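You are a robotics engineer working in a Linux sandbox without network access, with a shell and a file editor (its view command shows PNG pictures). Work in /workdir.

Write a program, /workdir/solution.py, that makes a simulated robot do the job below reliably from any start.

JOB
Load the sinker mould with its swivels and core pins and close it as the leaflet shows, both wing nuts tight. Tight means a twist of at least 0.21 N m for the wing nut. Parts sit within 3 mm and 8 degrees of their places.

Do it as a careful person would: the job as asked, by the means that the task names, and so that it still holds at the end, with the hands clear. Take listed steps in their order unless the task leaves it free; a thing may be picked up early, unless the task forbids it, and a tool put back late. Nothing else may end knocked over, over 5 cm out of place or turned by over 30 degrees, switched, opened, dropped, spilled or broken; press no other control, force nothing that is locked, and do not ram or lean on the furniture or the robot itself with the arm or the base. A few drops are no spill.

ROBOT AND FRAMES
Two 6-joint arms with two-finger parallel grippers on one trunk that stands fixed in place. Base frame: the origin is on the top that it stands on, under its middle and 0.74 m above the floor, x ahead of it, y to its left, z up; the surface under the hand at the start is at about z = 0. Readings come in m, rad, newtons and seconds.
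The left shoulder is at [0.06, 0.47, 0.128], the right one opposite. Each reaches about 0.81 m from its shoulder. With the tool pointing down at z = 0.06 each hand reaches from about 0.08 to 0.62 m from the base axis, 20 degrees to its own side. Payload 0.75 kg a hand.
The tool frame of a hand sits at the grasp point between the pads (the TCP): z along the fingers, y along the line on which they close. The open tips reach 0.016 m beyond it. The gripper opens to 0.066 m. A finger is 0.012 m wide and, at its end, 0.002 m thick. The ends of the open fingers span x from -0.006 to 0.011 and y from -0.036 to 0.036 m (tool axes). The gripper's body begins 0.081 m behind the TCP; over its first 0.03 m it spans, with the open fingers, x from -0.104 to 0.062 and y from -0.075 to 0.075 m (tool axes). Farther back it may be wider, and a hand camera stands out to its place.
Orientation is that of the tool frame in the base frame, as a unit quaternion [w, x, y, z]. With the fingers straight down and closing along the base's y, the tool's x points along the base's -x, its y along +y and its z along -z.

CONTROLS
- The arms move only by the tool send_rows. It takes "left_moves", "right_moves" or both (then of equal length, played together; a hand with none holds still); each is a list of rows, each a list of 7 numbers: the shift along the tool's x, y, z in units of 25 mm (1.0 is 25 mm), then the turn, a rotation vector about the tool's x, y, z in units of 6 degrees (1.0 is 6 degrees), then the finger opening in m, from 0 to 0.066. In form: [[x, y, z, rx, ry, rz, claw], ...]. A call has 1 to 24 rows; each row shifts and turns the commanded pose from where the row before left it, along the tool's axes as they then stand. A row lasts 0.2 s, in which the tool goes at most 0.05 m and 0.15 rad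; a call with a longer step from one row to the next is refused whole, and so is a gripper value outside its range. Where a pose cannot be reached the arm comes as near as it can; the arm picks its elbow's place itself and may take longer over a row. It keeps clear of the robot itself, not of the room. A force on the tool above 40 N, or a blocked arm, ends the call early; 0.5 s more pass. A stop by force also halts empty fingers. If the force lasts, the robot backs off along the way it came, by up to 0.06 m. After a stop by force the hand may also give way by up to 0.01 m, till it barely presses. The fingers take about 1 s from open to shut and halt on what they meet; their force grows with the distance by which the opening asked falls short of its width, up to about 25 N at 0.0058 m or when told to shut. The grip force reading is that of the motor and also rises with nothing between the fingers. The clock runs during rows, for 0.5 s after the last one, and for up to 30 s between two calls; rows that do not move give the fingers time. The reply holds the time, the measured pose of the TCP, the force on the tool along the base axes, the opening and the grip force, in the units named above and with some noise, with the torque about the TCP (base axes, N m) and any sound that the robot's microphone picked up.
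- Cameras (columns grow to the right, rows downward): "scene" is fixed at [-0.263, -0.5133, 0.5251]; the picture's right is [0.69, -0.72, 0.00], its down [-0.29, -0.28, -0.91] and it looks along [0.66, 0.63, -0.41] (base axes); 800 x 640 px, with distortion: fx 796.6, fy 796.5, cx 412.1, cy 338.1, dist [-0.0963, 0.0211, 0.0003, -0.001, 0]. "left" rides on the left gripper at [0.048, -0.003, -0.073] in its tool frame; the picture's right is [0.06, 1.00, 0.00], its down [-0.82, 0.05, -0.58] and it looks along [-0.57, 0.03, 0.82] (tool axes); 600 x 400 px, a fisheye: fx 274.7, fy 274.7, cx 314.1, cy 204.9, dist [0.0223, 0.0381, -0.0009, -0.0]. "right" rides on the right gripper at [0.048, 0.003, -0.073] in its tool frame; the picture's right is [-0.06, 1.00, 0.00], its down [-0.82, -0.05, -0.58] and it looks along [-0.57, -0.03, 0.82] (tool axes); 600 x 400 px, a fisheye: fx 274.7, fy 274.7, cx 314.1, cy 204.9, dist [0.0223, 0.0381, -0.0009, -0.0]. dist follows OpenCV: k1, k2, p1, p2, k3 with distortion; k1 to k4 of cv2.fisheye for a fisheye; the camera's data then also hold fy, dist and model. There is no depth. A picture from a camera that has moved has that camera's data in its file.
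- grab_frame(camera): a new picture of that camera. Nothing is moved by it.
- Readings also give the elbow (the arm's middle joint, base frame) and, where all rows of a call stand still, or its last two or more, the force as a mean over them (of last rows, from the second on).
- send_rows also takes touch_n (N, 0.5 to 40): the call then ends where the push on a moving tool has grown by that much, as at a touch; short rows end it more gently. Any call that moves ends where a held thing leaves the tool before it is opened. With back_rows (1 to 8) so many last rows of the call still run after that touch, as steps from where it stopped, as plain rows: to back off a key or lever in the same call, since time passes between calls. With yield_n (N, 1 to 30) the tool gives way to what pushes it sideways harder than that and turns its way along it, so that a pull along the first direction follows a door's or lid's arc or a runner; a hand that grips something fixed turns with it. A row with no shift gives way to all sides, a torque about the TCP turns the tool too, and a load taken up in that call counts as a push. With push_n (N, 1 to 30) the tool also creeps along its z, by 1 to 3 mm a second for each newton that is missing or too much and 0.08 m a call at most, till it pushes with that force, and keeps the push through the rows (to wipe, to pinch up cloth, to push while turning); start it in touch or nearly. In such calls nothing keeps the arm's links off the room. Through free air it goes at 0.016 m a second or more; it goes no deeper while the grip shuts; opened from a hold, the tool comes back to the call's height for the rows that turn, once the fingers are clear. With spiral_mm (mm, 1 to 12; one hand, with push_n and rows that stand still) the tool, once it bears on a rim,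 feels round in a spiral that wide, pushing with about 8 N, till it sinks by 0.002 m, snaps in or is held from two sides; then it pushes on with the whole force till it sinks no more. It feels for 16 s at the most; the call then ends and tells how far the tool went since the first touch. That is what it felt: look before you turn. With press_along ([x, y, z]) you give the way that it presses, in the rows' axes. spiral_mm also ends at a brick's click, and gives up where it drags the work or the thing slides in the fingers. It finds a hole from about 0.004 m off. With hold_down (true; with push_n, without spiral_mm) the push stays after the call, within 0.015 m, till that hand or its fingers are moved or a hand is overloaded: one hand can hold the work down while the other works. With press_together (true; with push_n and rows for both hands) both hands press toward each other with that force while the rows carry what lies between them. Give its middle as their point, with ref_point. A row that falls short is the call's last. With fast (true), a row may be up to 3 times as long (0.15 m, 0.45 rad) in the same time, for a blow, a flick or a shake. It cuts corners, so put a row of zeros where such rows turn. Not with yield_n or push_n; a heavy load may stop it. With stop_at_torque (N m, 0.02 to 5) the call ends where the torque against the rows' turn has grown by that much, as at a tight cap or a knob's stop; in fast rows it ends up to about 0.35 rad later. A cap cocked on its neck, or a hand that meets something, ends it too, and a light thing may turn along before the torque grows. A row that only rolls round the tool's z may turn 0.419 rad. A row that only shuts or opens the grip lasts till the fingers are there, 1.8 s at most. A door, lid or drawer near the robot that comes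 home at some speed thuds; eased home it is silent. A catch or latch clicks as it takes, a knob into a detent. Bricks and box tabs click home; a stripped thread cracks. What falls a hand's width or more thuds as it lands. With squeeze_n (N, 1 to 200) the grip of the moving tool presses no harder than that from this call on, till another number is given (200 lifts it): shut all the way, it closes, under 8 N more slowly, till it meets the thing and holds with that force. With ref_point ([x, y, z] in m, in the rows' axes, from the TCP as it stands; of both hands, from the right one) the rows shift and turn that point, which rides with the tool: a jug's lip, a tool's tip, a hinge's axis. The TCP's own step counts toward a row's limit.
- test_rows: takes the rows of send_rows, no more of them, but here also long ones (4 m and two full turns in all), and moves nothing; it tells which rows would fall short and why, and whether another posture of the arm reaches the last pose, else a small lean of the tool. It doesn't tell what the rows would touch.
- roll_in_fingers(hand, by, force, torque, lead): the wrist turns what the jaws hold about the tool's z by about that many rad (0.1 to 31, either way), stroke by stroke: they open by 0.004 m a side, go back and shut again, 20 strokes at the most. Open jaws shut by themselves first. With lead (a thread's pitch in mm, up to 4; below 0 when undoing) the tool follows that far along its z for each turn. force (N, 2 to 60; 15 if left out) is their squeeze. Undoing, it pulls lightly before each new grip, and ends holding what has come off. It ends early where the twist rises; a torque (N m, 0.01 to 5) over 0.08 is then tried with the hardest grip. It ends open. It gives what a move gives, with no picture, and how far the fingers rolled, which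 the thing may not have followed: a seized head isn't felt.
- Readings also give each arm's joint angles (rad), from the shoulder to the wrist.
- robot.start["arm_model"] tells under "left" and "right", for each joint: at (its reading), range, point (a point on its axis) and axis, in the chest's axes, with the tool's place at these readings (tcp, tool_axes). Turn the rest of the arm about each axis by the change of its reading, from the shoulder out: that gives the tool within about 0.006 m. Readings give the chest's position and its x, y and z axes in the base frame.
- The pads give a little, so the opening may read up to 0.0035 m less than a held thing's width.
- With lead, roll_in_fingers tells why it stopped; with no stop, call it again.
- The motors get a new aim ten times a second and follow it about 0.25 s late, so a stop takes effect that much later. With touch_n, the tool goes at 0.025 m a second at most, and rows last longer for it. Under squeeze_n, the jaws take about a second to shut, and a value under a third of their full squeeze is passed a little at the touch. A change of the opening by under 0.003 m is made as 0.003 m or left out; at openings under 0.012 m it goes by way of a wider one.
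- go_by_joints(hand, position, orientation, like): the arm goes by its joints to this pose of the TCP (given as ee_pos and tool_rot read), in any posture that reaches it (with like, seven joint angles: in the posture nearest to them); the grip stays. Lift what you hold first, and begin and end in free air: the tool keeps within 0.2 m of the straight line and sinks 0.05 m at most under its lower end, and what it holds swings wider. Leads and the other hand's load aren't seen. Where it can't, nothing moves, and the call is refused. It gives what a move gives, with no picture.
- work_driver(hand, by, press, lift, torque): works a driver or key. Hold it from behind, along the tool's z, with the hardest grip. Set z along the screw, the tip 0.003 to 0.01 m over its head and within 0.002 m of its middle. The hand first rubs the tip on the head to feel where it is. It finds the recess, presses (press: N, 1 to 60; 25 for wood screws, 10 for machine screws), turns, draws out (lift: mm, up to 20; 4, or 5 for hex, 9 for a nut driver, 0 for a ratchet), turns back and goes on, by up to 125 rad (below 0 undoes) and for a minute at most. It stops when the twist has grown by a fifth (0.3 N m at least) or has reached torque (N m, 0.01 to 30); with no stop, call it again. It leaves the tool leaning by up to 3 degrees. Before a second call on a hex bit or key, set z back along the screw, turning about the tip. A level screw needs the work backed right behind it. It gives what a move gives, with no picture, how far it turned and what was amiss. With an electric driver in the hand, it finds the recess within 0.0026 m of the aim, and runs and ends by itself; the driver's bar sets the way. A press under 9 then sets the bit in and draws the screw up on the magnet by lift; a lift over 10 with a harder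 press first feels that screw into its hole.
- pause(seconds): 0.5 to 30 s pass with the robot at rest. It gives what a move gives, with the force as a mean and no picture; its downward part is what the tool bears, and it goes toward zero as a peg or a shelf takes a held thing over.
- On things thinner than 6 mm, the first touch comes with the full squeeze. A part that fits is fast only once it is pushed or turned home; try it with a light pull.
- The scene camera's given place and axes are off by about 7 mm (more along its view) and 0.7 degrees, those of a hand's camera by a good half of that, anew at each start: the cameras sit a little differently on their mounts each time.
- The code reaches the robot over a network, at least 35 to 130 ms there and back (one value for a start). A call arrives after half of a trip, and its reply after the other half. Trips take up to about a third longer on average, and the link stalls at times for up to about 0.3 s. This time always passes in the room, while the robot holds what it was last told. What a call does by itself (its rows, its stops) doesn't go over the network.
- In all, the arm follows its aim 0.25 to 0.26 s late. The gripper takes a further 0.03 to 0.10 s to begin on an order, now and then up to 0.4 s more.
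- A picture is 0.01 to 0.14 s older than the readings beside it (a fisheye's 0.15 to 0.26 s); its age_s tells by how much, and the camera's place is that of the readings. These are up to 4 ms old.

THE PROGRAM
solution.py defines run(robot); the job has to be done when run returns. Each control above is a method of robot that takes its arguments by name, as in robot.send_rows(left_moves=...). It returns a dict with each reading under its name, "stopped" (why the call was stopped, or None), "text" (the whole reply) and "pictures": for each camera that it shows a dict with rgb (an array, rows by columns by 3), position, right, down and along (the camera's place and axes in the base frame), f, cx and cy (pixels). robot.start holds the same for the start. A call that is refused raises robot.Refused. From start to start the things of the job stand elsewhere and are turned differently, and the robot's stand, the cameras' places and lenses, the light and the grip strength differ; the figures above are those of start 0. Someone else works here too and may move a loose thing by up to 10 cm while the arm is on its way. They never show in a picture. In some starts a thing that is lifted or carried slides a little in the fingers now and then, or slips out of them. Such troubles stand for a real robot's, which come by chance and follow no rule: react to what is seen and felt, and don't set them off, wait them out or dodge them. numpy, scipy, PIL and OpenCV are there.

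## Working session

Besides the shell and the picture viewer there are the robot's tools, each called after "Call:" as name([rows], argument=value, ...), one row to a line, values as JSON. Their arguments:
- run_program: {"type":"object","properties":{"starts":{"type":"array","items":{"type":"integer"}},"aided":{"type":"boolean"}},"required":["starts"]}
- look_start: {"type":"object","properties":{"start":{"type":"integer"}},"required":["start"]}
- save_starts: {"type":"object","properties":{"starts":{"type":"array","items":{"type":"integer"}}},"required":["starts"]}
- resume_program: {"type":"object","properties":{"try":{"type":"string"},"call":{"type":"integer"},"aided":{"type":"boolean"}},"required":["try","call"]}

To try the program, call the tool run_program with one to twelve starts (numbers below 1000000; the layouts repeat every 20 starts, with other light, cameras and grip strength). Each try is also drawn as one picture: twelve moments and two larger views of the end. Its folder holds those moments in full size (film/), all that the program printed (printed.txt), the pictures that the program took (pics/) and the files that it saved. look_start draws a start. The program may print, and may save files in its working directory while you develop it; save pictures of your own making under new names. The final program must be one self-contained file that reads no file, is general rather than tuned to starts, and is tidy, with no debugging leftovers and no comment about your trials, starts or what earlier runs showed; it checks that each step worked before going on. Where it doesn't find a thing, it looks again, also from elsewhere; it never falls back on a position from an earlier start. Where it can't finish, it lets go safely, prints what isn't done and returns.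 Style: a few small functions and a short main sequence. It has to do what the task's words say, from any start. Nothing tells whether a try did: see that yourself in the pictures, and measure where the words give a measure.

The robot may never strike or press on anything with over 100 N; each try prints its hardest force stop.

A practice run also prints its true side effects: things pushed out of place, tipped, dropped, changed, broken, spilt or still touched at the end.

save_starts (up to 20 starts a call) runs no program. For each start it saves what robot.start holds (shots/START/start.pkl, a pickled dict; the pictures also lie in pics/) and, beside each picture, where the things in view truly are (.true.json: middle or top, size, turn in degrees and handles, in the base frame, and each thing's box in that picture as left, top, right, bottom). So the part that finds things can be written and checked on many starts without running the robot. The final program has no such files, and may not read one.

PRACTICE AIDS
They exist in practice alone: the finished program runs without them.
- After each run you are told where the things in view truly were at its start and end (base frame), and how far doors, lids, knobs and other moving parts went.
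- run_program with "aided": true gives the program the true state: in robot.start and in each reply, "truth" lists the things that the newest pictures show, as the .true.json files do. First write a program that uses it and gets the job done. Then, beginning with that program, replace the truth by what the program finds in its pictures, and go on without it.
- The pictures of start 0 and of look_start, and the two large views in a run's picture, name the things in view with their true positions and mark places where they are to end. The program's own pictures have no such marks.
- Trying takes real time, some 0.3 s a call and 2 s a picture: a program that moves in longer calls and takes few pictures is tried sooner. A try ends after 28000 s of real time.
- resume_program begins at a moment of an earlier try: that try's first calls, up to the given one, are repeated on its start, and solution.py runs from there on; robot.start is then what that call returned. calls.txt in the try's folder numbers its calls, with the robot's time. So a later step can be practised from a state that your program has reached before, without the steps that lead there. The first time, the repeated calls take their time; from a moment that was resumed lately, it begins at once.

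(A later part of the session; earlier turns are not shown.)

```bash
cd /workdir && cat src/40_kinematics.py src/45_gauge.py src/50_arm.py
```

```text
# ---------------------------------------------------------------- kinematics
# Joints: waist, shoulder, elbow, forearm roll, wrist pitch, wrist roll. Poses are taken from the shoulder.

UPPER_ARM, FOREARM, HAND = np.array([59.55, 0, 300]), 300.0, 199.75
TOOL_AXES = np.array([[0.0, 0, 1], [0, 1, 0], [-1, 0, 0]])
LIMITS = np.array([(-3.0, 3.0), (-0.45, 1.19), (-1.18, 1.45), (-2.3, 2.3), (0.25, 2.15), (-3.0, 3.0)])


def rotations(axis, angles):
    return Rotation.from_rotvec(np.reshape(angles, (-1, 1)) * axis).as_matrix().reshape(np.shape(angles) + (3, 3))


def linkage(joints):
    """The elbow, the wrist and the tool's pose for one or many sets of joint angles."""
    q = np.moveaxis(np.asarray(joints, float), -1, 0)
    R = rotations(Z, q[0]) @ rotations(Y, q[1])
    elbow = R @ UPPER_ARM
    R = R @ rotations(Y, q[2])
    wrist = elbow + FOREARM * R[..., 0]
    R = R @ rotations(X, q[3]) @ rotations(Y, q[4]) @ rotations(X, q[5]) @ TOOL_AXES
    T = np.zeros(R.shape[:-2] + (4, 4))
    T[..., :3, :3], T[..., :3, 3], T[..., 3, 3] = R, wrist + HAND * R[..., 2], 1
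    return elbow, wrist, T


def forward(joints):
    return linkage(joints)[2]


def backward(T):
    """Joint angles for one or many tool poses; a pose out of reach gives a straight elbow."""
    wrist = T[..., :3, 3] - HAND * T[..., :3, 2]
    d, upper = np.linalg.norm(wrist, axis=-1), np.linalg.norm(UPPER_ARM)
    waist, rise = np.arctan2(wrist[..., 1], wrist[..., 0]), np.arcsin(wrist[..., 2] / d)
    at_shoulder, at_wrist = (np.arccos(np.clip((a * a + d * d - b * b) / (2 * a * d), -1, 1))
                             for a, b in ((upper, FOREARM), (FOREARM, upper)))
    shoulder, dip = np.arctan2(UPPER_ARM[2], UPPER_ARM[0]) - rise - at_shoulder, at_wrist - rise
    W = np.swapaxes(rotations(Z, waist) @ rotations(Y, dip), -1, -2) @ T[..., :3, :3] @ TOOL_AXES.T
    return np.stack([waist, shoulder, dip - shoulder, np.arctan2(W[..., 1, 0], -W[..., 2, 0]),
                     np.arccos(np.clip(W[..., 0, 0], -1, 1)), np.arctan2(W[..., 0, 1], W[..., 0, 2])], -1)


def slack(joints):
    """How far, in rad, the joint that is nearest to its limit stays from it."""
    return np.minimum(joints - LIMITS[:, 0], LIMITS[:, 1] - joints).min(-1)


def jacobian(joints):
    """The tool's twist, in its own frame, for each joint's turn."""
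    back = inv(forward(joints))
    return np.array([untwist(back @ T) for T in forward(joints + 1e-5 * np.eye(6))]).T / 1e-5


def moments(joints, load):
    """What gravity does to each joint (N m), with a load in N at the fingers."""
    elbow, wrist, T = linkage(joints)
    tool, outward = T[:3, 3], np.array([np.cos(joints[0]), np.sin(joints[0]), 0])
    masses = ((elbow / 2, 7.0), ((elbow + wrist) / 2, 8.0), (wrist + 0.4 * (tool - wrist), 8.0), (tool, load))
    pitch = np.cross(Z, outward)
    along = unit(wrist - elbow)
    axes = (pitch, pitch, along, unit(np.cross(along, T[:3, 2])))
    torques = [sum(np.cross(at - pivot, -weight * Z) @ axis for at, weight in masses[first:])
               for pivot, axis, first in zip((0, elbow, wrist, wrist), axes, (0, 1, 2, 2))]
    return np.r_[0, torques, 0] / 1000


# --------------------------------------------------------------- calibration

MOUNTS = {"left": twist((47.8, -2.9, -73.5, -0.4901, -0.4613, 1.4605)),
          "right": twist((47.7, 2.9, -73.9, -0.4695, -0.4980, 1.5752))}


def find_mount(side, pictures, openings):
    """Where the camera sits on the hand, from the edges of the fingers at several openings."""
    views = []
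    for picture, opening in zip(pictures, openings):
        picture.camera, fingers = MOUNTS[side], fingers_at(np.eye(4), opening)
        views.append((picture, np.vstack([apply(T, s.points) for s, T in fingers]),
                      np.vstack([s.tangents for s, _ in fingers])))
    motions = np.array([shift(x, y, z) for x in np.arange(-12, 12.1, 1.5) for y in np.arange(-9, 9.1, 1.5)
                        for z in range(-14, 15, 2)])
    scores = sum(edge_score(*view, motions, 2.5, view[0].frame) for view in views)
    T, share, _ = fit_edges(views, motions[scores.argmax()], (4, 3, 4, 0.25, 0.25, 0.25), prior=np.eye(4))
    return inv(T) @ MOUNTS[side], share


class Gauge:
    """A Kalman filter for where an arm stands in the board's frame and what its joint readings lack."""

    SPREAD = np.r_[12, 12, 5, 0.006, 0.006, 0.02, 0.005, 0.02, 0.02, 0.04, 0.04, 0.04]
    DRIFT = np.r_[0.5, 0.5, 0.5, np.full(3, 5e-4), np.full(6, 1.5e-3)]

    def __init__(self, stand, mount):
        self.stand, self.mount, self.offsets = stand, mount, np.zeros(6)
        self.covariance = np.diag(self.SPREAD ** 2)
        self.last = None

    def camera(self, reading, change=np.zeros(12)):
        return self.stand @ twist(change[:6]) @ forward(reading + self.offsets + change[6:]) @ self.mount

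    def slopes(self, reading, change=np.zeros(12)):
        """The camera's twist, in its own frame, for a change in each entry of the state."""
        back = inv(self.camera(reading, change))
        return np.array([untwist(back @ self.camera(reading, change + d)) for d in 1e-5 * np.eye(12)]).T / 1e-5

    def loosen(self, amount):
        self.covariance = self.covariance + amount * np.diag(self.DRIFT ** 2)

    def guesses(self, picture, reading, things):
        """Changes of the state that are worth refining: the best of a grid over its doubt."""
        picture.camera = self.camera(reading)
        points, tangents = visible_edges(picture, things)
        if len(points) < 20:
            return []
        chosen = np.random.default_rng(0).permutation(len(points))[:300]
        points, tangents = points[chosen], tangents[chosen]
        root, slopes = np.linalg.cholesky(self.covariance), self.slopes(reading)
        local = apply(inv(picture.camera), points)
        flows = [(picture.to_pixels(apply(twist(0.01 * v), local)) - picture.to_pixels(local)).ravel() / 0.01
                 for v in (slopes @ root).T]
        directions, spreads, _ = np.linalg.svd(np.array(flows) / np.sqrt(len(points)), full_matrices=False)
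        counts = np.minimum(np.floor(2.6 * spreads[:4] / 5), (50, 12, 4, 2)).astype(int)
        grid = np.stack(np.meshgrid(*[np.arange(-n, n + 1) * 5.0 for n in counts]), -1).reshape(-1, 4)
        grid = grid[np.linalg.norm(grid / spreads[:4], axis=1) < 3.3]
        changes = (grid / spreads[:4]) @ (root @ directions[:, :4]).T
        motions = picture.camera @ twists(-changes @ slopes.T) @ inv(picture.camera)
        scores, best = edge_score(picture, points, tangents, motions, 2.5, picture.clear), []
        while len(best) < 3 and scores.max() > 0:
            best.append(scores.argmax())
            scores[np.linalg.norm(grid - grid[best[-1]], axis=1) < 9] = 0
        return list(changes[best])

    def refine(self, picture, reading, things, change, rounds):
        stiffness = np.linalg.inv(self.covariance)
        for reaches in rounds:
            picture.camera = self.camera(reading, change)
            points, tangents = visible_edges(picture, things)
            slopes = self.slopes(reading, change)
            for reach in reaches:
                picture.camera = self.camera(reading, change)
                H, g, share = edge_equations(picture, points, tangents, picture.camera, reach)
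                H = stiffness + slopes.T @ H @ slopes
                change = change + np.linalg.solve(H, -slopes.T @ g - stiffness @ change)
        return share, change, H

    def match(self, picture, reading, things):
        """The share of edges that the best fit explains, its change of state and its information."""
        fits = [self.refine(picture, reading, things, change, ((8, 6, 5, 4), (4, 3, 3, 2, 2, 1.5, 1.5)))
                for change in self.guesses(picture, reading, things)]
        return max(fits, key=lambda fit: fit[0], default=(0, np.zeros(12), None))

    def update(self, picture, reading, things, needed=0.45):
        """Places the picture's camera by the things that it shows, and learns from that."""
        self.loosen(0.05 + (0 if self.last is None else min(np.linalg.norm(reading - self.last), 1.5)))
        self.last = reading
        share, change, H = self.match(picture, reading, things)
        if share >= needed:
            self.stand, self.offsets = self.stand @ twist(change[:6]), self.offsets + change[6:]
            self.covariance = np.linalg.inv(H)
        picture.camera = self.camera(reading)
        return share


# ----------------------------------------------------------------------- arm

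OPEN = 66.0
PAD = np.array([PAD_X, 0, TIP_Z - 4])
SAG = np.array([0, 3.1, 2.3, 6, 6, 0]) / 1000       # rad that each joint gives to one N m
DRAG = np.array([3.5, 1.6, 7, 0, 0, 2]) / 1000      # rad that it trails its aim by; the shoulder, to one N m


class Trouble(Exception):
    """A step did not work out as planned."""


class Arm:
    """Drives one arm in the board's frame, making up for its joints' sag and offsets."""

    def __init__(self, robot, side):
        self.robot, self.side = robot, side
        start = robot.start
        self.shoulder = shift(*1000 * np.add(start["chest position"], start["arm_model"][side]["point"][1]))
        self.gauge = Gauge(self.shoulder, MOUNTS[side])
        self.aim, self.asked = None, OPEN
        self.part, self.held = None, None
        self.read(start)

    def read(self, reply):
        axes = Rotation.from_quat(np.roll(reply[self.side + "_tool_rot"], -1)).as_matrix()
        self.reading = backward(inv(self.shoulder) @ pose(1000 * np.array(reply[self.side + "_ee_pos"]), axes))
        self.opening = 1000 * reply[self.side + "_opening"]
        self.reply = reply

    @property
    def joints(self):
        return self.reading + self.gauge.offsets

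    @property
    def tool(self):
        return self.gauge.stand @ forward(self.joints)

    def joints_for(self, tool):
        return backward(inv(self.gauge.stand) @ tool)

    def aim_for(self, joints):
        return joints - self.gauge.offsets - SAG * moments(joints, self.part.kind.weight if self.part else 0)

    def take_over(self):
        """Sets the motors' aim afresh, to where the arm is."""
        self.aim = self.aim_for(self.joints)
        T = self.shoulder @ forward(self.aim)
        self.read(self.robot.go_by_joints(hand=self.side, position=(T[:3, 3] / 1000).tolist(),
                                          orientation=np.roll(Rotation.from_matrix(T[:3, :3]).as_quat(), 1).tolist()))

    def send(self, aims, **options):
        """Plays joint aims, a row for each."""
        poses = forward(np.vstack([self.aim, aims]))
        steps = [untwist(inv(A) @ B) for A, B in zip(poses, poses[1:])]
        rows = [np.r_[s[:3] / 25, np.degrees(s[3:]) / 6, self.asked / 1000].round(6).tolist() for s in steps]
        for first in range(0, len(rows), 24):
            self.read(self.robot.send_rows(**{self.side + "_moves": rows[first:first + 24]}, **options))
            if self.reply["stopped"]:
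                self.take_over()
                raise Trouble(f"the {self.side} arm was stopped")
        self.aim = aims[-1]

    def swing(self, corners, pace=1.0):
        """Runs along straight lines in joint space through corners, easing in and out."""
        corners = [self.aim] + [self.aim_for(corner) for corner in corners]
        line = np.vstack([np.linspace(a, b, 8, False) for a, b in zip(corners, corners[1:])] + corners[-1:])
        poses = forward(line)
        steps = np.array([difference(A, B) for A, B in zip(poses, poses[1:])]) / (38, 7.5)
        rows = np.r_[0, np.cumsum(steps.max(1) + 1e-6)]
        n = int(rows[-1] / pace) + 4
        speed = np.minimum(np.minimum(np.arange(1, n + 1), np.arange(n, 0, -1)), 4)
        along = np.cumsum(speed) / speed.sum() * rows[-1]
        self.send(np.array([np.interp(along, rows, column) for column in line.T]).T)

    def glide(self, tool, pace=0.15):
        """Goes to tool along a straight line, each joint leaning on its friction."""
        start = self.tool
        way = untwist(inv(start) @ tool)
        n = 1 + int(np.linalg.norm(way[:3]) / 15)
        corners = self.joints_for(start @ twists(np.outer(np.arange(n + 1) / n, way)))
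        if slack(corners).min() < -0.03 or np.abs(np.diff(corners, axis=0)).max() > 1:
            raise Trouble(f"a place is out of the {self.side} arm's reach")
        drag = DRAG * (1, moments(self.joints, 0)[1], 1, 1, 1, 1)
        self.swing(corners + drag * np.clip((corners[-1] - corners[0]) / 0.01, -1, 1), pace)

    def miss(self, tool, point):
        """The way from where a point of the tool is to where it would be at tool."""
        return apply(tool, point) - apply(self.tool, point)

    def sink(self, tool, point, stride=2.0):
        """Lowers a point of the tool to its place at tool, steering on the way; tells whether nothing held it up."""
        idle = 0.0
        while idle < 4:
            miss = self.miss(tool, point)
            if miss[2] > -0.5:
                return True
            step = min(-miss[2], max(stride, -0.4 * miss[2]))
            sideways = unit(miss[:2]) * np.clip(0.8 * np.hypot(*miss[:2]) - 0.15, 0, 2.5)
            yaw = untwist(tool @ inv(self.tool))[5]
            change = twist(np.r_[sideways, -step, 0, 0, 0.7 * np.clip(yaw, -0.03, 0.03)])
            aim = self.gauge.stand @ forward(self.aim)
            pivot = pose(apply(aim, point))
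            goal = backward(inv(self.gauge.stand) @ pivot @ change @ inv(pivot) @ aim)
            self.send(np.linspace(self.aim, goal, 2 + int(step / 3.5))[1:])
            gained = self.miss(tool, point)[2] - miss[2]
            idle = idle + max(step, 1) if gained < 0.3 * step else 0
        return False

    def run_in(self, tool, point, within):
        """Brings a point of the tool down to within so many mm of its place at tool, backing off to try again."""
        for attempt in range(6):
            if attempt:
                self.glide(shift(z=9) @ tool)
            self.sink(tool, point)
            if np.hypot(*self.miss(tool, point)[:2]) < within * (1 + attempt / 8):
                return
        raise Trouble(f"the {self.side} hand does not get to its place")

    def grip(self, opening):
        self.asked = float(np.clip(opening, 0, OPEN))
        self.send([self.aim])

    def picture(self):
        return Picture(self.robot.grab_frame(camera=self.side)["pictures"][self.side])
```

```bash
cd /workdir && cat src/55_route.py src/60_cell.py src/65_sight.py src/70_moves.py dev/dbg.py dev/t1.py
```

```text
# ------------------------------------------------------------------ planning

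def strain(arm, tools, opening, terrain):
    """How awkward each of these tool poses is; infinite where the arm cannot take it."""
    shape, tools = tools.shape[:-2], tools.reshape(-1, 4, 4)
    cost, (local, levels) = np.full(len(tools), np.inf), hand_points(opening)
    downward = np.flatnonzero(tools[:, 2, 2] < -0.3)
    for some in np.array_split(downward, len(downward) // 2000 + 1) if len(downward) else []:
        q = arm.joints_for(tools[some])
        some, q = some[slack(q) > 0], q[slack(q) > 0]
        points = local @ tools[some, :3, :3].transpose(0, 2, 1) + tools[some, None, :3, 3]
        hard, near, fair = (terrain.crowding(points, levels + k) for k in range(3))
        tilt = np.arccos(np.minimum(-tools[some, 2, 2], 1))
        cost[some] = (np.where(hard > 0, np.inf, 0) + 0.6 * np.minimum(near, 2) + 0.1 * np.minimum(fair, 3)
                      + 1.5 * tilt ** 2 + 6 * np.maximum(0.3 - slack(q), 0) + 2 * np.maximum(-0.5 - q[:, 2], 0)
                      + 0.3 * q[:, 3] ** 2 + 0.03 * q[:, 5] ** 2)
    return cost.reshape(shape)


class Route:
    """The easiest way of a part to its goal, by way of free spots on the board if that helps."""

    SPOTS = [shift(x, y, BOARD_TOP) for x in (-115, -75) for y in range(-100, 101, 50)]

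    def __init__(self, arms, part, terrain):
        self.arms, self.kind, self.terrain = arms, part.kind, terrain
        self.grasps = np.array(self.kind.grasps)
        self.ends, self.to_go = np.array([part.goal]), np.zeros(1)
        self.puts = [self.strains(arm, self.ends, self.grasps, 4).min(1) for arm in arms]
        if self.first_grasp(part.pose)[0] > 1.5:
            self.add_spots()

    def strains(self, arm, poses, grasps, room):
        """The strain for each pose, each way that the part looks alike there, and each grasp."""
        tools = poses[:, None, None] @ np.array(self.kind.alike)[:, None] @ grasps
        return strain(arm, tools, self.kind.width + room, self.terrain)

    def onward(self):
        """For each arm and grasp, the strain that is still to come once the part is in the hand."""
        return [(puts + self.to_go[:, None]).min(0) for puts in self.puts]

    def add_spots(self):
        outline = np.vstack(self.kind.shape.skins)
        rests = np.array([T for T in products(self.SPOTS, self.kind.rests[:1])
                          if self.terrain.is_bare(apply(T, outline))]).reshape(-1, 4, 4)
        takes = [self.strains(arm, rests, self.grasps, 7).min(1) for arm in self.arms]
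        self.puts = [np.vstack([puts, self.strains(arm, rests, self.grasps, 4).min(1)])
                     for arm, puts in zip(self.arms, self.puts)]
        self.ends, self.to_go = np.vstack([self.ends, rests]), np.r_[0, np.full(len(rests), np.inf)]
        for _ in range(3):
            self.to_go[1:] = 1 + np.min([(t + o).min(1) for t, o in zip(takes, self.onward())], axis=0)

    def first_grasp(self, start):
        """The strain of the whole way from start, and the arm, the like pose and the grasp to begin with."""
        costs = np.array([self.strains(arm, start[None], self.grasps, 7)[0] + onward
                          for arm, onward in zip(self.arms, self.onward())])
        a, k, g = np.unravel_index(costs.argmin(), costs.shape)
        return costs.min(), self.arms[a], start @ self.kind.alike[k], self.grasps[g]

    def destination(self, arm):
        """Where to put the part as the hand now holds it, and whether that is its goal."""
        costs = self.strains(arm, self.ends, inv(arm.held)[None], 4)[..., 0] + self.to_go[:, None]
        if np.isinf(costs.min()):
            raise Trouble(f"the {self.kind.name} sits badly in the fingers")
        n, k = np.unravel_index(costs.argmin(), costs.shape)
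        return self.ends[n] @ self.kind.alike[k], n == 0


# ---------------------------------------------------------------------- cell

DOWN = turn(Y, 180)
BOARD, LOWER, LEAFLET = make_board(), make_lower(), make_leaflet()
MAST = Shape().lathe((0, 0, 0), Z, [(0, 55), (500, 55)])


class Cell:
    """The two arms and what is known of the things on the table."""

    def __init__(self, robot):
        self.arms = [Arm(robot, side) for side in ("left", "right")]
        self.parts = make_parts()
        self.lower = np.eye(4)
        self.leaflet = (make_leaflet(270), shift(172, -18))
        self.active = None

    def things(self, without=None):
        """The (shape, pose) pairs of all that stands on the board."""
        carried = [arm.part for arm in self.arms] + [without]
        return [(BOARD, np.eye(4)), (LOWER, self.lower)] + [
            part.thing for part in self.parts if part.pose is not None and part not in carried]

    def terrain(self, without=None):
        arm = self.arms[0]
        return Terrain(self.things(without) + [self.leaflet, (MAST, arm.gauge.stand @ inv(arm.shoulder))])

    def look(self, arm):
        """A picture from the hand's camera, placed in the board's frame."""
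        picture = arm.picture()
        picture.camera = arm.gauge.mount
        picture.screen(fingers_at(np.eye(4), arm.opening) + ([(arm.part.kind.shape, arm.held)] if arm.part else []))
        picture.share = arm.gauge.update(picture, arm.reading, self.things())
        picture.tool, picture.fingers = arm.tool, fingers_at(arm.tool, arm.opening)
        return picture

    def get_bearings(self, arm):
        """Finds where the camera sits on the hand and where the board lies."""
        arm.take_over()
        pictures, openings = [], []
        for opening in (14, 36, OPEN):
            arm.grip(opening)
            arm.send([arm.aim] * 2)
            pictures.append(arm.picture())
            openings.append(arm.opening)
        mount, _ = find_mount(arm.side, pictures, openings)
        picture = pictures[-1]
        picture.camera = mount
        picture.screen(fingers_at(np.eye(4), arm.opening))
        gauges = [Gauge(shift(-360, y) @ arm.shoulder, mount) for y in (-120, -60, 0, 60, 120)]
        for gauge in gauges:
            gauge.covariance[1, 1] = 30 ** 2
        shares = [gauge.update(picture, arm.reading, self.things(), 0) for gauge in gauges]
        arm.gauge = gauges[np.argmax(shares)]
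        return max(shares)

    def park(self, arm):
        self.travel(arm, arm.gauge.stand @ shift(340, 0, 90) @ DOWN)

    def use(self, arm):
        """Gets the other arm out of this one's way."""
        if self.active is not arm:
            self.park(self.arms[arm is self.arms[0]])
            self.active = arm

    def travel(self, arm, tool):
        """Takes the hand to tool, over whatever is in the way."""
        terrain, (local, levels) = self.terrain(), hand_points(max(arm.opening, arm.asked))
        levels = np.maximum(levels + 1, 4)
        if arm.part:
            local = np.vstack([local] + [apply(arm.held, skin) for skin in arm.part.kind.shape.skins])
            levels = np.pad(levels, (0, len(local) - len(levels)), constant_values=4)
        end, ways = np.clip(arm.joints_for(tool), *LIMITS.T), []
        for level in (0, 70, 90, 110, 135, 160, 200):
            raised = [shift(z=max(level - T[2, 3], 0)) @ T for T in (arm.tool, tool)]
            corners = [np.clip(arm.joints_for(T), *LIMITS.T) for T in raised] + [end]
            for corner, q in zip(corners, (arm.joints, end)):
                corner[5] = q[5] if abs(corner[5] - q[5]) > 2 else corner[5]
            poses = arm.gauge.stand @ forward(np.linspace(corners[0], corners[1], 60))
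            points = local @ poses[:, :3, :3].transpose(0, 2, 1) + poses[:, None, :3, 3]
            ways.append((terrain.crowding(points, levels).max(), level, corners))
            if ways[-1][0] == 0:
                break
        arm.swing(min(ways, key=lambda way: way[:2])[2], 0.6 if arm.part else 0.9)


# ------------------------------------------------------------- finding parts

def refit(shape, T, pictures, frame, sigma, others=()):
    """Refines a pose T in pictures; sigma is its doubt along and about the axes of frame."""
    moved = frame
    for reaches in ((4, 3), (2, 1.5, 1.5)):
        views = []
        for picture in pictures:
            points, tangents = visible_edges(picture, [(shape, moved @ inv(frame) @ T)],
                                             list(others) + picture.fingers, picture.frame)
            views.append((picture, apply(inv(moved), points), tangents @ moved[:3, :3]))
        moved, share, _ = fit_edges(views, moved, sigma, reaches, prior=frame)
    change = inv(T) @ moved @ inv(frame) @ T
    return T @ change @ twist(np.r_[0, 0, 0, -shape.axis * (shape.axis @ untwist(change)[3:])]), share


def scan(shape, T, pictures, frame, spans, others=()):
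    """The pose on a grid around T that suits the pictures best; spans are mm along and degrees about frame's axes."""
    lever = np.linalg.norm(apply(inv(frame) @ T, shape.points), axis=1).mean()
    spans, steps = np.r_[spans[:3], np.radians(spans[3:])], np.r_[1, 1, 1, np.full(3, 1 / lever)]
    grid = np.stack(np.meshgrid(*[np.arange(-n, n + 1) for n in spans // steps]), -1).reshape(-1, 6) * steps
    motions, scores = frame @ twists(grid) @ inv(frame), np.zeros(len(grid))
    for picture in pictures:
        points, tangents = visible_edges(picture, [(shape, T)], list(others) + picture.fingers, picture.frame)
        some = np.random.default_rng(0).permutation(len(points))[:120]
        if len(some) > 5:
            scores += edge_score(picture, points[some], tangents[some], motions, 1.5, picture.frame)
    return motions[(scores * (1 - 0.05 * np.linalg.norm(grid / (spans + 1e-9), axis=1))).argmax()] @ T


def find_part(cell, part, pictures, rise=0.0):
    """Refines the pose of a part that lies about where it is thought to, or up to rise mm higher."""
    shape, others = part.kind.shape, cell.things(part)
    T = shift(z=rise / 2) @ part.pose
    spans = (1, 1, rise / 2, 0, 0, 0) if rise > 5 else (4, 4, 0, 0, 0, 0 if abs(shape.axis[2]) else 8)
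    T = scan(shape, T, pictures, pose(T[:3, 3]), spans, others)
    part.pose, share = refit(shape, T, pictures, pose(T[:3, 3]), (2, 2, 1, 3, 3, 5), others)
    return share


def see_held(cell, arm, picture):
    """Refines where the part sits in the fingers."""
    shape, frame, others = arm.part.kind.shape, picture.tool @ shift(*PAD), cell.things()
    T = scan(shape, picture.tool @ arm.held, [picture], frame, (2, 0, 2, 0, 8, 0), others)
    T, share = refit(shape, T, [picture], frame, (0.7, 0.4, 0.7, 3, 4, 3), others)
    arm.held = inv(picture.tool) @ T
    return share


# --------------------------------------------------------------------- moves

def aside(arm, tool):
    """A pose back from tool and to one side, for a second view of what lies there."""
    poses = [tool @ shift(0, 40 * side, -45) for side in SIDES]
    return max(poses, key=lambda T: slack(arm.joints_for(T)))


def pick(cell, arm, part, grasp):
    kind = part.kind
    cell.use(arm)
    cell.travel(arm, aside(arm, part.pose @ grasp))
    arm.grip(kind.width + 9)
    pictures = [cell.look(arm)]
    find_part(cell, part, pictures)
    arm.glide(shift(z=35) @ part.pose @ grasp, 0.4)
    arm.glide(shift(z=18) @ part.pose @ grasp)
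    pictures.append(cell.look(arm))
    find_part(cell, part, pictures)
    arm.run_in(shift(z=4) @ part.pose @ grasp, PAD, 1.5)
    arm.sink(shift(z=0.3) @ part.pose @ grasp, PAD)
    arm.grip(0)
    if not -4 < arm.opening - kind.width < 2:
        raise Trouble(f"the {kind.name} is not in the fingers")
    held = inv(arm.tool) @ part.pose
    arm.part, arm.held = part, shift(y=-apply(held, apply(grasp, PAD))[1]) @ held
    arm.glide(shift(z=30) @ arm.tool)
    see_held(cell, arm, cell.look(arm))


def sight(cell, arm, goal):
    """Looks at the held part and the mould, and gives the tool pose that brings the part to goal."""
    picture = cell.look(arm)
    see_held(cell, arm, picture)
    lower, _ = refit(LOWER, cell.lower, [picture], pose(goal[:3, 3]), (1, 1, 0.3, 0.2, 0.2, 0.4),
                     [(arm.part.kind.shape, arm.tool @ arm.held)] + cell.things()[2:])
    return lower @ inv(cell.lower) @ goal @ inv(arm.held)


def put(cell, arm, goal, entry):
    """Lowers the held part to goal, which it can first meet entry mm higher."""
    cell.travel(arm, shift(z=entry + 25) @ goal @ inv(arm.held))
    target = sight(cell, arm, goal)
    for attempt in range(8):
        arm.glide(shift(z=entry + 10) @ target)
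        target, point = sight(cell, arm, goal), arm.held[:3, 3]
        arm.run_in(shift(z=entry + 1.5) @ target, point, 0.7)
        arm.sink(shift(z=max(entry - 6, 0.3)) @ target, point)
        left = -arm.miss(target, point)[2]
        if left < max(entry - 3.5, 1.5):
            arm.sink(shift(z=1) @ target, point, 4)
            return
    raise Trouble(f"the {arm.part.kind.name} does not go in")


def let_go(cell, arm, goal, rise):
    part, arm.part.pose = arm.part, goal
    arm.grip(part.kind.width + 7)
    arm.part, tool = None, arm.tool
    arm.glide(shift(z=25) @ tool)
    pictures = [cell.look(arm)]
    arm.glide(shift(z=10) @ aside(arm, tool), 0.4)
    pictures.append(cell.look(arm))
    find_part(cell, part, pictures, rise)


def carry(cell, part):
    """Takes a part one stage nearer to its goal."""
    route = Route(cell.arms, part, cell.terrain(part))
    cost, arm, part.pose, grasp = route.first_grasp(part.pose)
    if np.isinf(cost):
        raise Trouble(f"the {part.kind.name} cannot be reached")
    pick(cell, arm, part, grasp)
    end, final = route.destination(arm)
    entry = part.kind.entry if final else 0
    put(cell, arm, end, entry)
    let_go(cell, arm, end, entry)
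    return final
import pickle,time,os,sys,traceback
np.set_printoptions(precision=2,suppress=True,linewidth=200)
_LOG=open('log.txt','w'); _N=[0]; _PICS=[]; _T0=time.time()
def LOG(*a):
    print('%4d'%_N[0],*a,file=_LOG,flush=True)
def P6(T):
    v=untwist(T); return '[%.2f %.2f %.2f | %.1f %.1f %.1f]'%(*v[:3],*np.degrees(v[3:]))
class Counted:
    def __init__(s,r): s.r=r; s.start=r.start; s.Refused=r.Refused
    def __getattr__(s,n):
        def f(**k):
            _N[0]+=1
            out=getattr(s.r,n)(**k)
            if out.get('stopped'): LOG('STOPPED',n,out['stopped'][:300].replace('\n',' '))
            t=out.get('text','')
            if 'sound' in t or 'hear' in t: LOG('SOUND',[l for l in t.split('\n') if 'sound' in l or 'hear' in l])
            if 'truth' in out: s.truth=out['truth']
            return out
        return f
def _wrap(owner,name,after):
    f=getattr(owner,name) if not isinstance(owner,dict) else owner[name]
    def g(*a,**k):
        r=f(*a,**k); after(r,*a,**k); return r
    if isinstance(owner,dict): owner[name]=g
    else: setattr(owner,name,g)
def _draw(pic,things,others,color):
    if not hasattr(pic,'im'):
        pic.im=cv2.resize((255*(pic.rgb[...,::-1]/255.)**0.8).astype(np.uint8),None,fx=2,fy=2,interpolation=cv2.INTER_CUBIC); pic.n=_N[0]
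    P,_=visible_edges(pic,things,others,pic.frame)
    if len(P):
        for u in (pic.project(P)+0.5)*2-0.5: cv2.circle(pic.im,(int(u[0]*16),int(u[1]*16)),10,color,-1,cv2.LINE_AA,4)
    cv2.imwrite('o%04d.jpg'%pic.n,pic.im,[1,88])
def _look(pic,cell,arm,*a,**k):
    LOG('look',arm.side,'share %.2f'%pic.share,'tip',apply(arm.tool,PAD),'open %.1f'%arm.opening,'F',np.array(arm.reply[arm.side+'_ft_force']))
    _draw(pic,cell.things(),pic.fingers+([(arm.part.kind.shape,arm.tool@arm.held)] if arm.part else []),(0,255,0))
    pickle.dump(dict(camera=pic.camera,tool=pic.tool,opening=arm.opening,side=arm.side,mount=arm.gauge.mount,reading=arm.reading,held=arm.held if arm.part else None,
        part=cell.parts.index(arm.part) if arm.part else None,poses=[p.pose for p in cell.parts],lower=cell.lower),open('v%04d.pkl'%_N[0],'wb'))
_wrap(Cell,'look',_look)
def _refit(r,shape,T,pictures,frame,*a,**k):
    LOG('  refit','lower' if shape is LOWER else 'part','%.2f'%r[1],'d',P6(inv(frame)@r[0]@inv(T)@frame),*([] if shape is LOWER else ['at',P6(r[0])]))
    if shape is not LOWER: _draw(pictures[-1],[(shape,r[0])],pictures[-1].fingers,(255,0,255))
_wrap(globals(),'refit',_refit)
_wrap(globals(),'scan',lambda r,shape,T,pictures,frame,*a,**k:difference(r,T)>(0.1,0.1) and LOG('  scan',P6(inv(frame)@r@inv(T)@frame)))
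def _miss(tag):
    def f(r,arm,tool,*a,**k):
        p=a[0] if tag=='sink' else PAD; LOG('   ',tag,'z %.1f'%apply(tool,p)[2],'miss',apply(arm.tool,p)-apply(tool,p),'rot',np.degrees(untwist(arm.tool@inv(tool))[3:]).round(1),'Fz',arm.reply[arm.side+'_ft_force'][2],r if r is not None else '')
    return f
_wrap(Arm,'glide',_miss('glide')); _wrap(Arm,'sink',_miss('sink'))
_wrap(Arm,'grip',lambda r,arm,*a,**k:LOG('    grip',a,'-> %.1f'%arm.opening,'force',arm.reply[arm.side+'_grasp_force']))
_wrap(Cell,'get_bearings',lambda r,c,arm:LOG('bearings',arm.side,'%.2f'%r,P6(arm.gauge.stand@inv(arm.shoulder)),P6(inv(MOUNTS[arm.side])@arm.gauge.mount)))
_wrap(Route,'first_grasp',lambda r,route,*a:LOG('=== plan',route.kind.name,'%.2f'%r[0],r[1].side,'tilt %.0f'%angle((r[2]@r[3])[:3,2],-Z),'q',r[1].joints_for(r[2]@r[3]).round(1)))
_wrap(Route,'destination',lambda r,route,arm:LOG('  = dest',r[0][:3,3],r[1],'tilt %.0f'%angle((r[0]@inv(arm.held))[:3,2],-Z),'q',arm.joints_for(r[0]@inv(arm.held)).round(1)))
def guarded(f):
    def run(robot):
        try: f(Counted(robot))
        except Exception:
            LOG(traceback.format_exc()); print(traceback.format_exc()[-300:])
        print('calls',_N[0],'time %d'%(time.time()-_T0),'cpu %d'%time.process_time())
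    return run
def survey(cell):
    for arm,ys in zip(cell.arms,((100,),(-100,-230,-350))):
        cell.use(arm)
        for y in ys:
            for x in (-20,110):
                T=shift(x,y,150)@DOWN
                T=max([T@turn(X,a)@turn(Y,b) for a in (-15,0,15) for b in (0,10,20)],key=lambda T:min(slack(arm.joints_for(T)),0.2)-0.001*angle(T[:3,2],-Z))
                if slack(arm.joints_for(T))>0: cell.travel(arm,T); cell.look(arm)
@guarded
def run(robot):
    cell=Cell(robot)
    for a in cell.arms: cell.get_bearings(a)
    if SURVEY: survey(cell)
    for i in WHICH:
        part=cell.parts[i]
        try:
            for k in range(3):
                if carry(cell,part): break
            LOG('DONE',i,part.kind.name,P6(min([inv(part.goal)@part.pose@A for A in part.kind.alike],key=lambda T:difference(T,STAY)[1])))
        except Trouble as e:
            LOG('TROUBLE',i,e); print(i,e); arm=cell.active
            cell.look(arm); arm.grip(part.kind.width+9); arm.part=None; arm.glide(shift(z=50)@arm.tool); cell.look(arm); part.pose=None
```

```bash
cd /workdir && cat dev/tools.py dev/mont.py dev/plantest.py; ls runs | tail -20; ls runs/020_start8 | head -50
```

```text
import sys,pickle,glob,json,time
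sys.path.insert(0,'/workdir/dev')
from plot import *
def load(*names):
    g=sys._getframe(1).f_globals
    for n in names:
        f=glob.glob(f'/workdir/src/{n}*.py') or [f'/workdir/dev/{n}.py']
        exec(compile(open(f[0]).read(),f[0],'exec'),g)
np.set_printoptions(precision=2,suppress=True,linewidth=170)
def shot(path):
    d=json.load(open(path[:-4]+'.json')); d['rgb']=cv2.imread(path)[...,::-1].copy(); return d
def overlay(pic,groups,scale=2,crop=None,gamma=0.8,r=1):
    im=(255*(pic.rgb[...,::-1]/255.)**gamma).astype(np.uint8)
    x0,y0,x1,y1=[int(v) for v in (crop or (0,0,*pic.size))]
    x0=max(x0,0);y0=max(y0,0)
    im=cv2.resize(im[y0:y1,x0:x1],None,fx=scale,fy=scale,interpolation=cv2.INTER_CUBIC)
    for P,c in zip(groups,[(0,255,0),(255,0,255),(255,255,0),(0,0,255),(255,0,0)]*9):
        if len(P)==0: continue
        uv=pic.project(P) if np.shape(P)[-1]==3 else np.array(P)
        for u in (uv-(x0,y0)+0.5)*scale-0.5:
            if np.abs(u).max()<1e4: cv2.circle(im,(int(u[0]*16),int(u[1]*16)),int(r*12),c,-1,cv2.LINE_AA,4)
    return im
def ortho(pic,origin,u,v,ur,vr,k=8,step=5,gamma=0.8):
    """image of plane origin+a*u+b*v ; a horizontal in ur, b vertical (up) in vr"""
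    a=np.linspace(ur[0],ur[1],int(abs(ur[1]-ur[0])*k));b=np.linspace(vr[1],vr[0],int(abs(vr[1]-vr[0])*k))
    A,B=np.meshgrid(a,b); P=np.array(origin)+A[...,None]*u+B[...,None]*v
    im=cv2.remap(pic.rgb[...,::-1].copy(),pic.project(P).astype(np.float32),None,cv2.INTER_CUBIC)
    im=(255*(im/255.)**gamma).astype(np.uint8); o=im.copy()
    for t in range(-400,400,step):
        i=np.abs(a-t).argmin(); j=np.abs(b-t).argmin()
        if 0<i<len(a)-1:
            cv2.line(o,(i,0),(i,len(b)),(0,255,255) if t%10==0 else (255,255,0),1)
            if t%10==0: cv2.putText(im,str(t),(i-10,12),0,.45,(0,255,0)); cv2.putText(o,str(t),(i-10,12),0,.45,(0,255,0))
        if 0<j<len(b)-1:
            cv2.line(o,(0,j),(len(a),j),(0,255,255) if t%10==0 else (255,255,0),1)
            if t%10==0: cv2.putText(im,str(t),(0,j+4),0,.45,(0,255,0)); cv2.putText(o,str(t),(0,j+4),0,.45,(0,255,0))
    return cv2.addWeighted(im,.75,o,.25,0)
def getviews(g,f='/workdir/dev/views.pkl'):
    V=pickle.load(open(f,'rb'))
    for v in V:
        v['pic']=g['Picture'](v['shot']); v['pic'].camera=v['camera']
    return V
def best_views(g,V,point,normal,n=3,half=20,u=None,v=None):
    sc=[]
    u_,v_=g['across'](np.array(normal,float))
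    for w in V:
        pic=w['pic']; eye=pic.camera[:3,3]; P=np.array(point)+np.array([(a*u_+b*v_)*half for a in np.linspace(-1,1,5) for b in np.linspace(-1,1,5)])
        ok=pic.inside(pic.project(P))
        for s,T in g['fingers_at'](pic.camera@g['inv'](w['mount']),w['w']): ok&=~s.hides(g['apply'](g['inv'](T),eye),g['apply'](g['inv'](T),P),0)
        d=eye-point; sc.append(ok.mean()**3*max(0,g['unit'](d)@normal)**2/np.linalg.norm(d))
    return [V[i] for i in np.argsort(sc)[::-1][:n]]
import sys,glob,os
from PIL import Image,ImageDraw
def mont(files,out,cols=3,scale=1.0,crop=None,rot=False):
    ims=[]
    for f in files:
        im=Image.open(f).convert('RGB')
        if crop: im=im.crop(crop)
        if rot: im=im.rotate(180)
        im=im.resize((int(im.width*scale),int(im.height*scale)),Image.BICUBIC)
        ImageDraw.Draw(im).text((3,3),os.path.basename(f),fill=(255,255,0)); ims.append(im)
    w=max(i.width for i in ims);h=max(i.height for i in ims)
    W=Image.new('RGB',(w*min(cols,len(ims)),h*((len(ims)+cols-1)//cols)))
    for i,im in enumerate(ims): W.paste(im,((i%cols)*w,(i//cols)*h))
    W.save(out)
if __name__=='__main__':
    import argparse
    a=argparse.ArgumentParser();a.add_argument('f',nargs='+');a.add_argument('-o',default='/tmp/a.png');a.add_argument('-c',type=int,default=3);a.add_argument('-s',type=float,default=1);a.add_argument('-x');a.add_argument('-r',action='store_true')
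    a=a.parse_args();mont(a.f,a.o,a.c,a.s,tuple(map(int,a.x.split(','))) if a.x else None,a.r)
import sys; sys.path.insert(0,'/workdir/dev')
from tools import *
load('10','20','25','30','35','40','45','50','55','60','65','70')
class R: pass
YB={0:110,18:110,5:60,17:-40,13:-90}
def fake(st):
    r=R(); r.start=pickle.load(open(f'/workdir/shots/{st}/start.pkl','rb')); c=Cell(r)
    for a in c.arms: a.gauge.stand=shift(-360,-YB.get(st,10))@a.shoulder
    return c
def desc(a,T): q=a.joints_for(T); return 'tilt %2d el %5.2f r %4.1f %4.1f'%(angle(T[:3,2],-Z),q[2],q[3],q[5])
def chain(c,p):
    for k in range(4):
        t=time.time(); r=Route(c.arms,p,c.terrain(p)); cost,a,p.pose,g=r.first_grasp(p.pose)
        if np.isinf(cost): print(p.kind.name,'inf'); break
        a.held=inv(g); end,final=r.destination(a)[:2]
        print('%-12s %5.2f %-5s'%(p.kind.name,cost,a.side),desc(a,p.pose@g),'|',desc(a,end@g),final or end[:2,3],'%.1fs'%(time.time()-t)); p.pose=end
        if final: break
if __name__=='__main__':
  for st in map(int,sys.argv[1:]):
    c=fake(st); print('start',st)
    for p in c.parts[:10]: chain(c,p)
008_start1
008_start13
009_start1
010_start1
011_start1
012_start1
013_start1
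014_start1
015_start1
016_start1
017_start1
018_start1
018_start14
019_start1
020_start0
020_start13
020_start2
020_start6
020_start7
020_start8
calls.txt
film
film.png
log.txt
o0023.jpg
o0025.jpg
o0028.jpg
o0030.jpg
o0032.jpg
o0034.jpg
o0036.jpg
o0038.jpg
o0042.jpg
o0045.jpg
o0055.jpg
o0057.jpg
o0059.jpg
o0077.jpg
o0079.jpg
o0083.jpg
o0086.jpg
o0096.jpg
o0098.jpg
o0100.jpg
o0124.jpg
o0138.jpg
o0157.jpg
o0173.jpg
o0175.jpg
o0179.jpg
o0182.jpg
o0192.jpg
o0194.jpg
o0196.jpg
o0207.jpg
o0225.jpg
o0227.jpg
o0230.jpg
o0233.jpg
o0244.jpg
o0246.jpg
o0248.jpg
o0268.jpg
o0270.jpg
o0273.jpg
o0276.jpg
o0285.jpg
o0287.jpg
o0289.jpg
o0298.jpg
```

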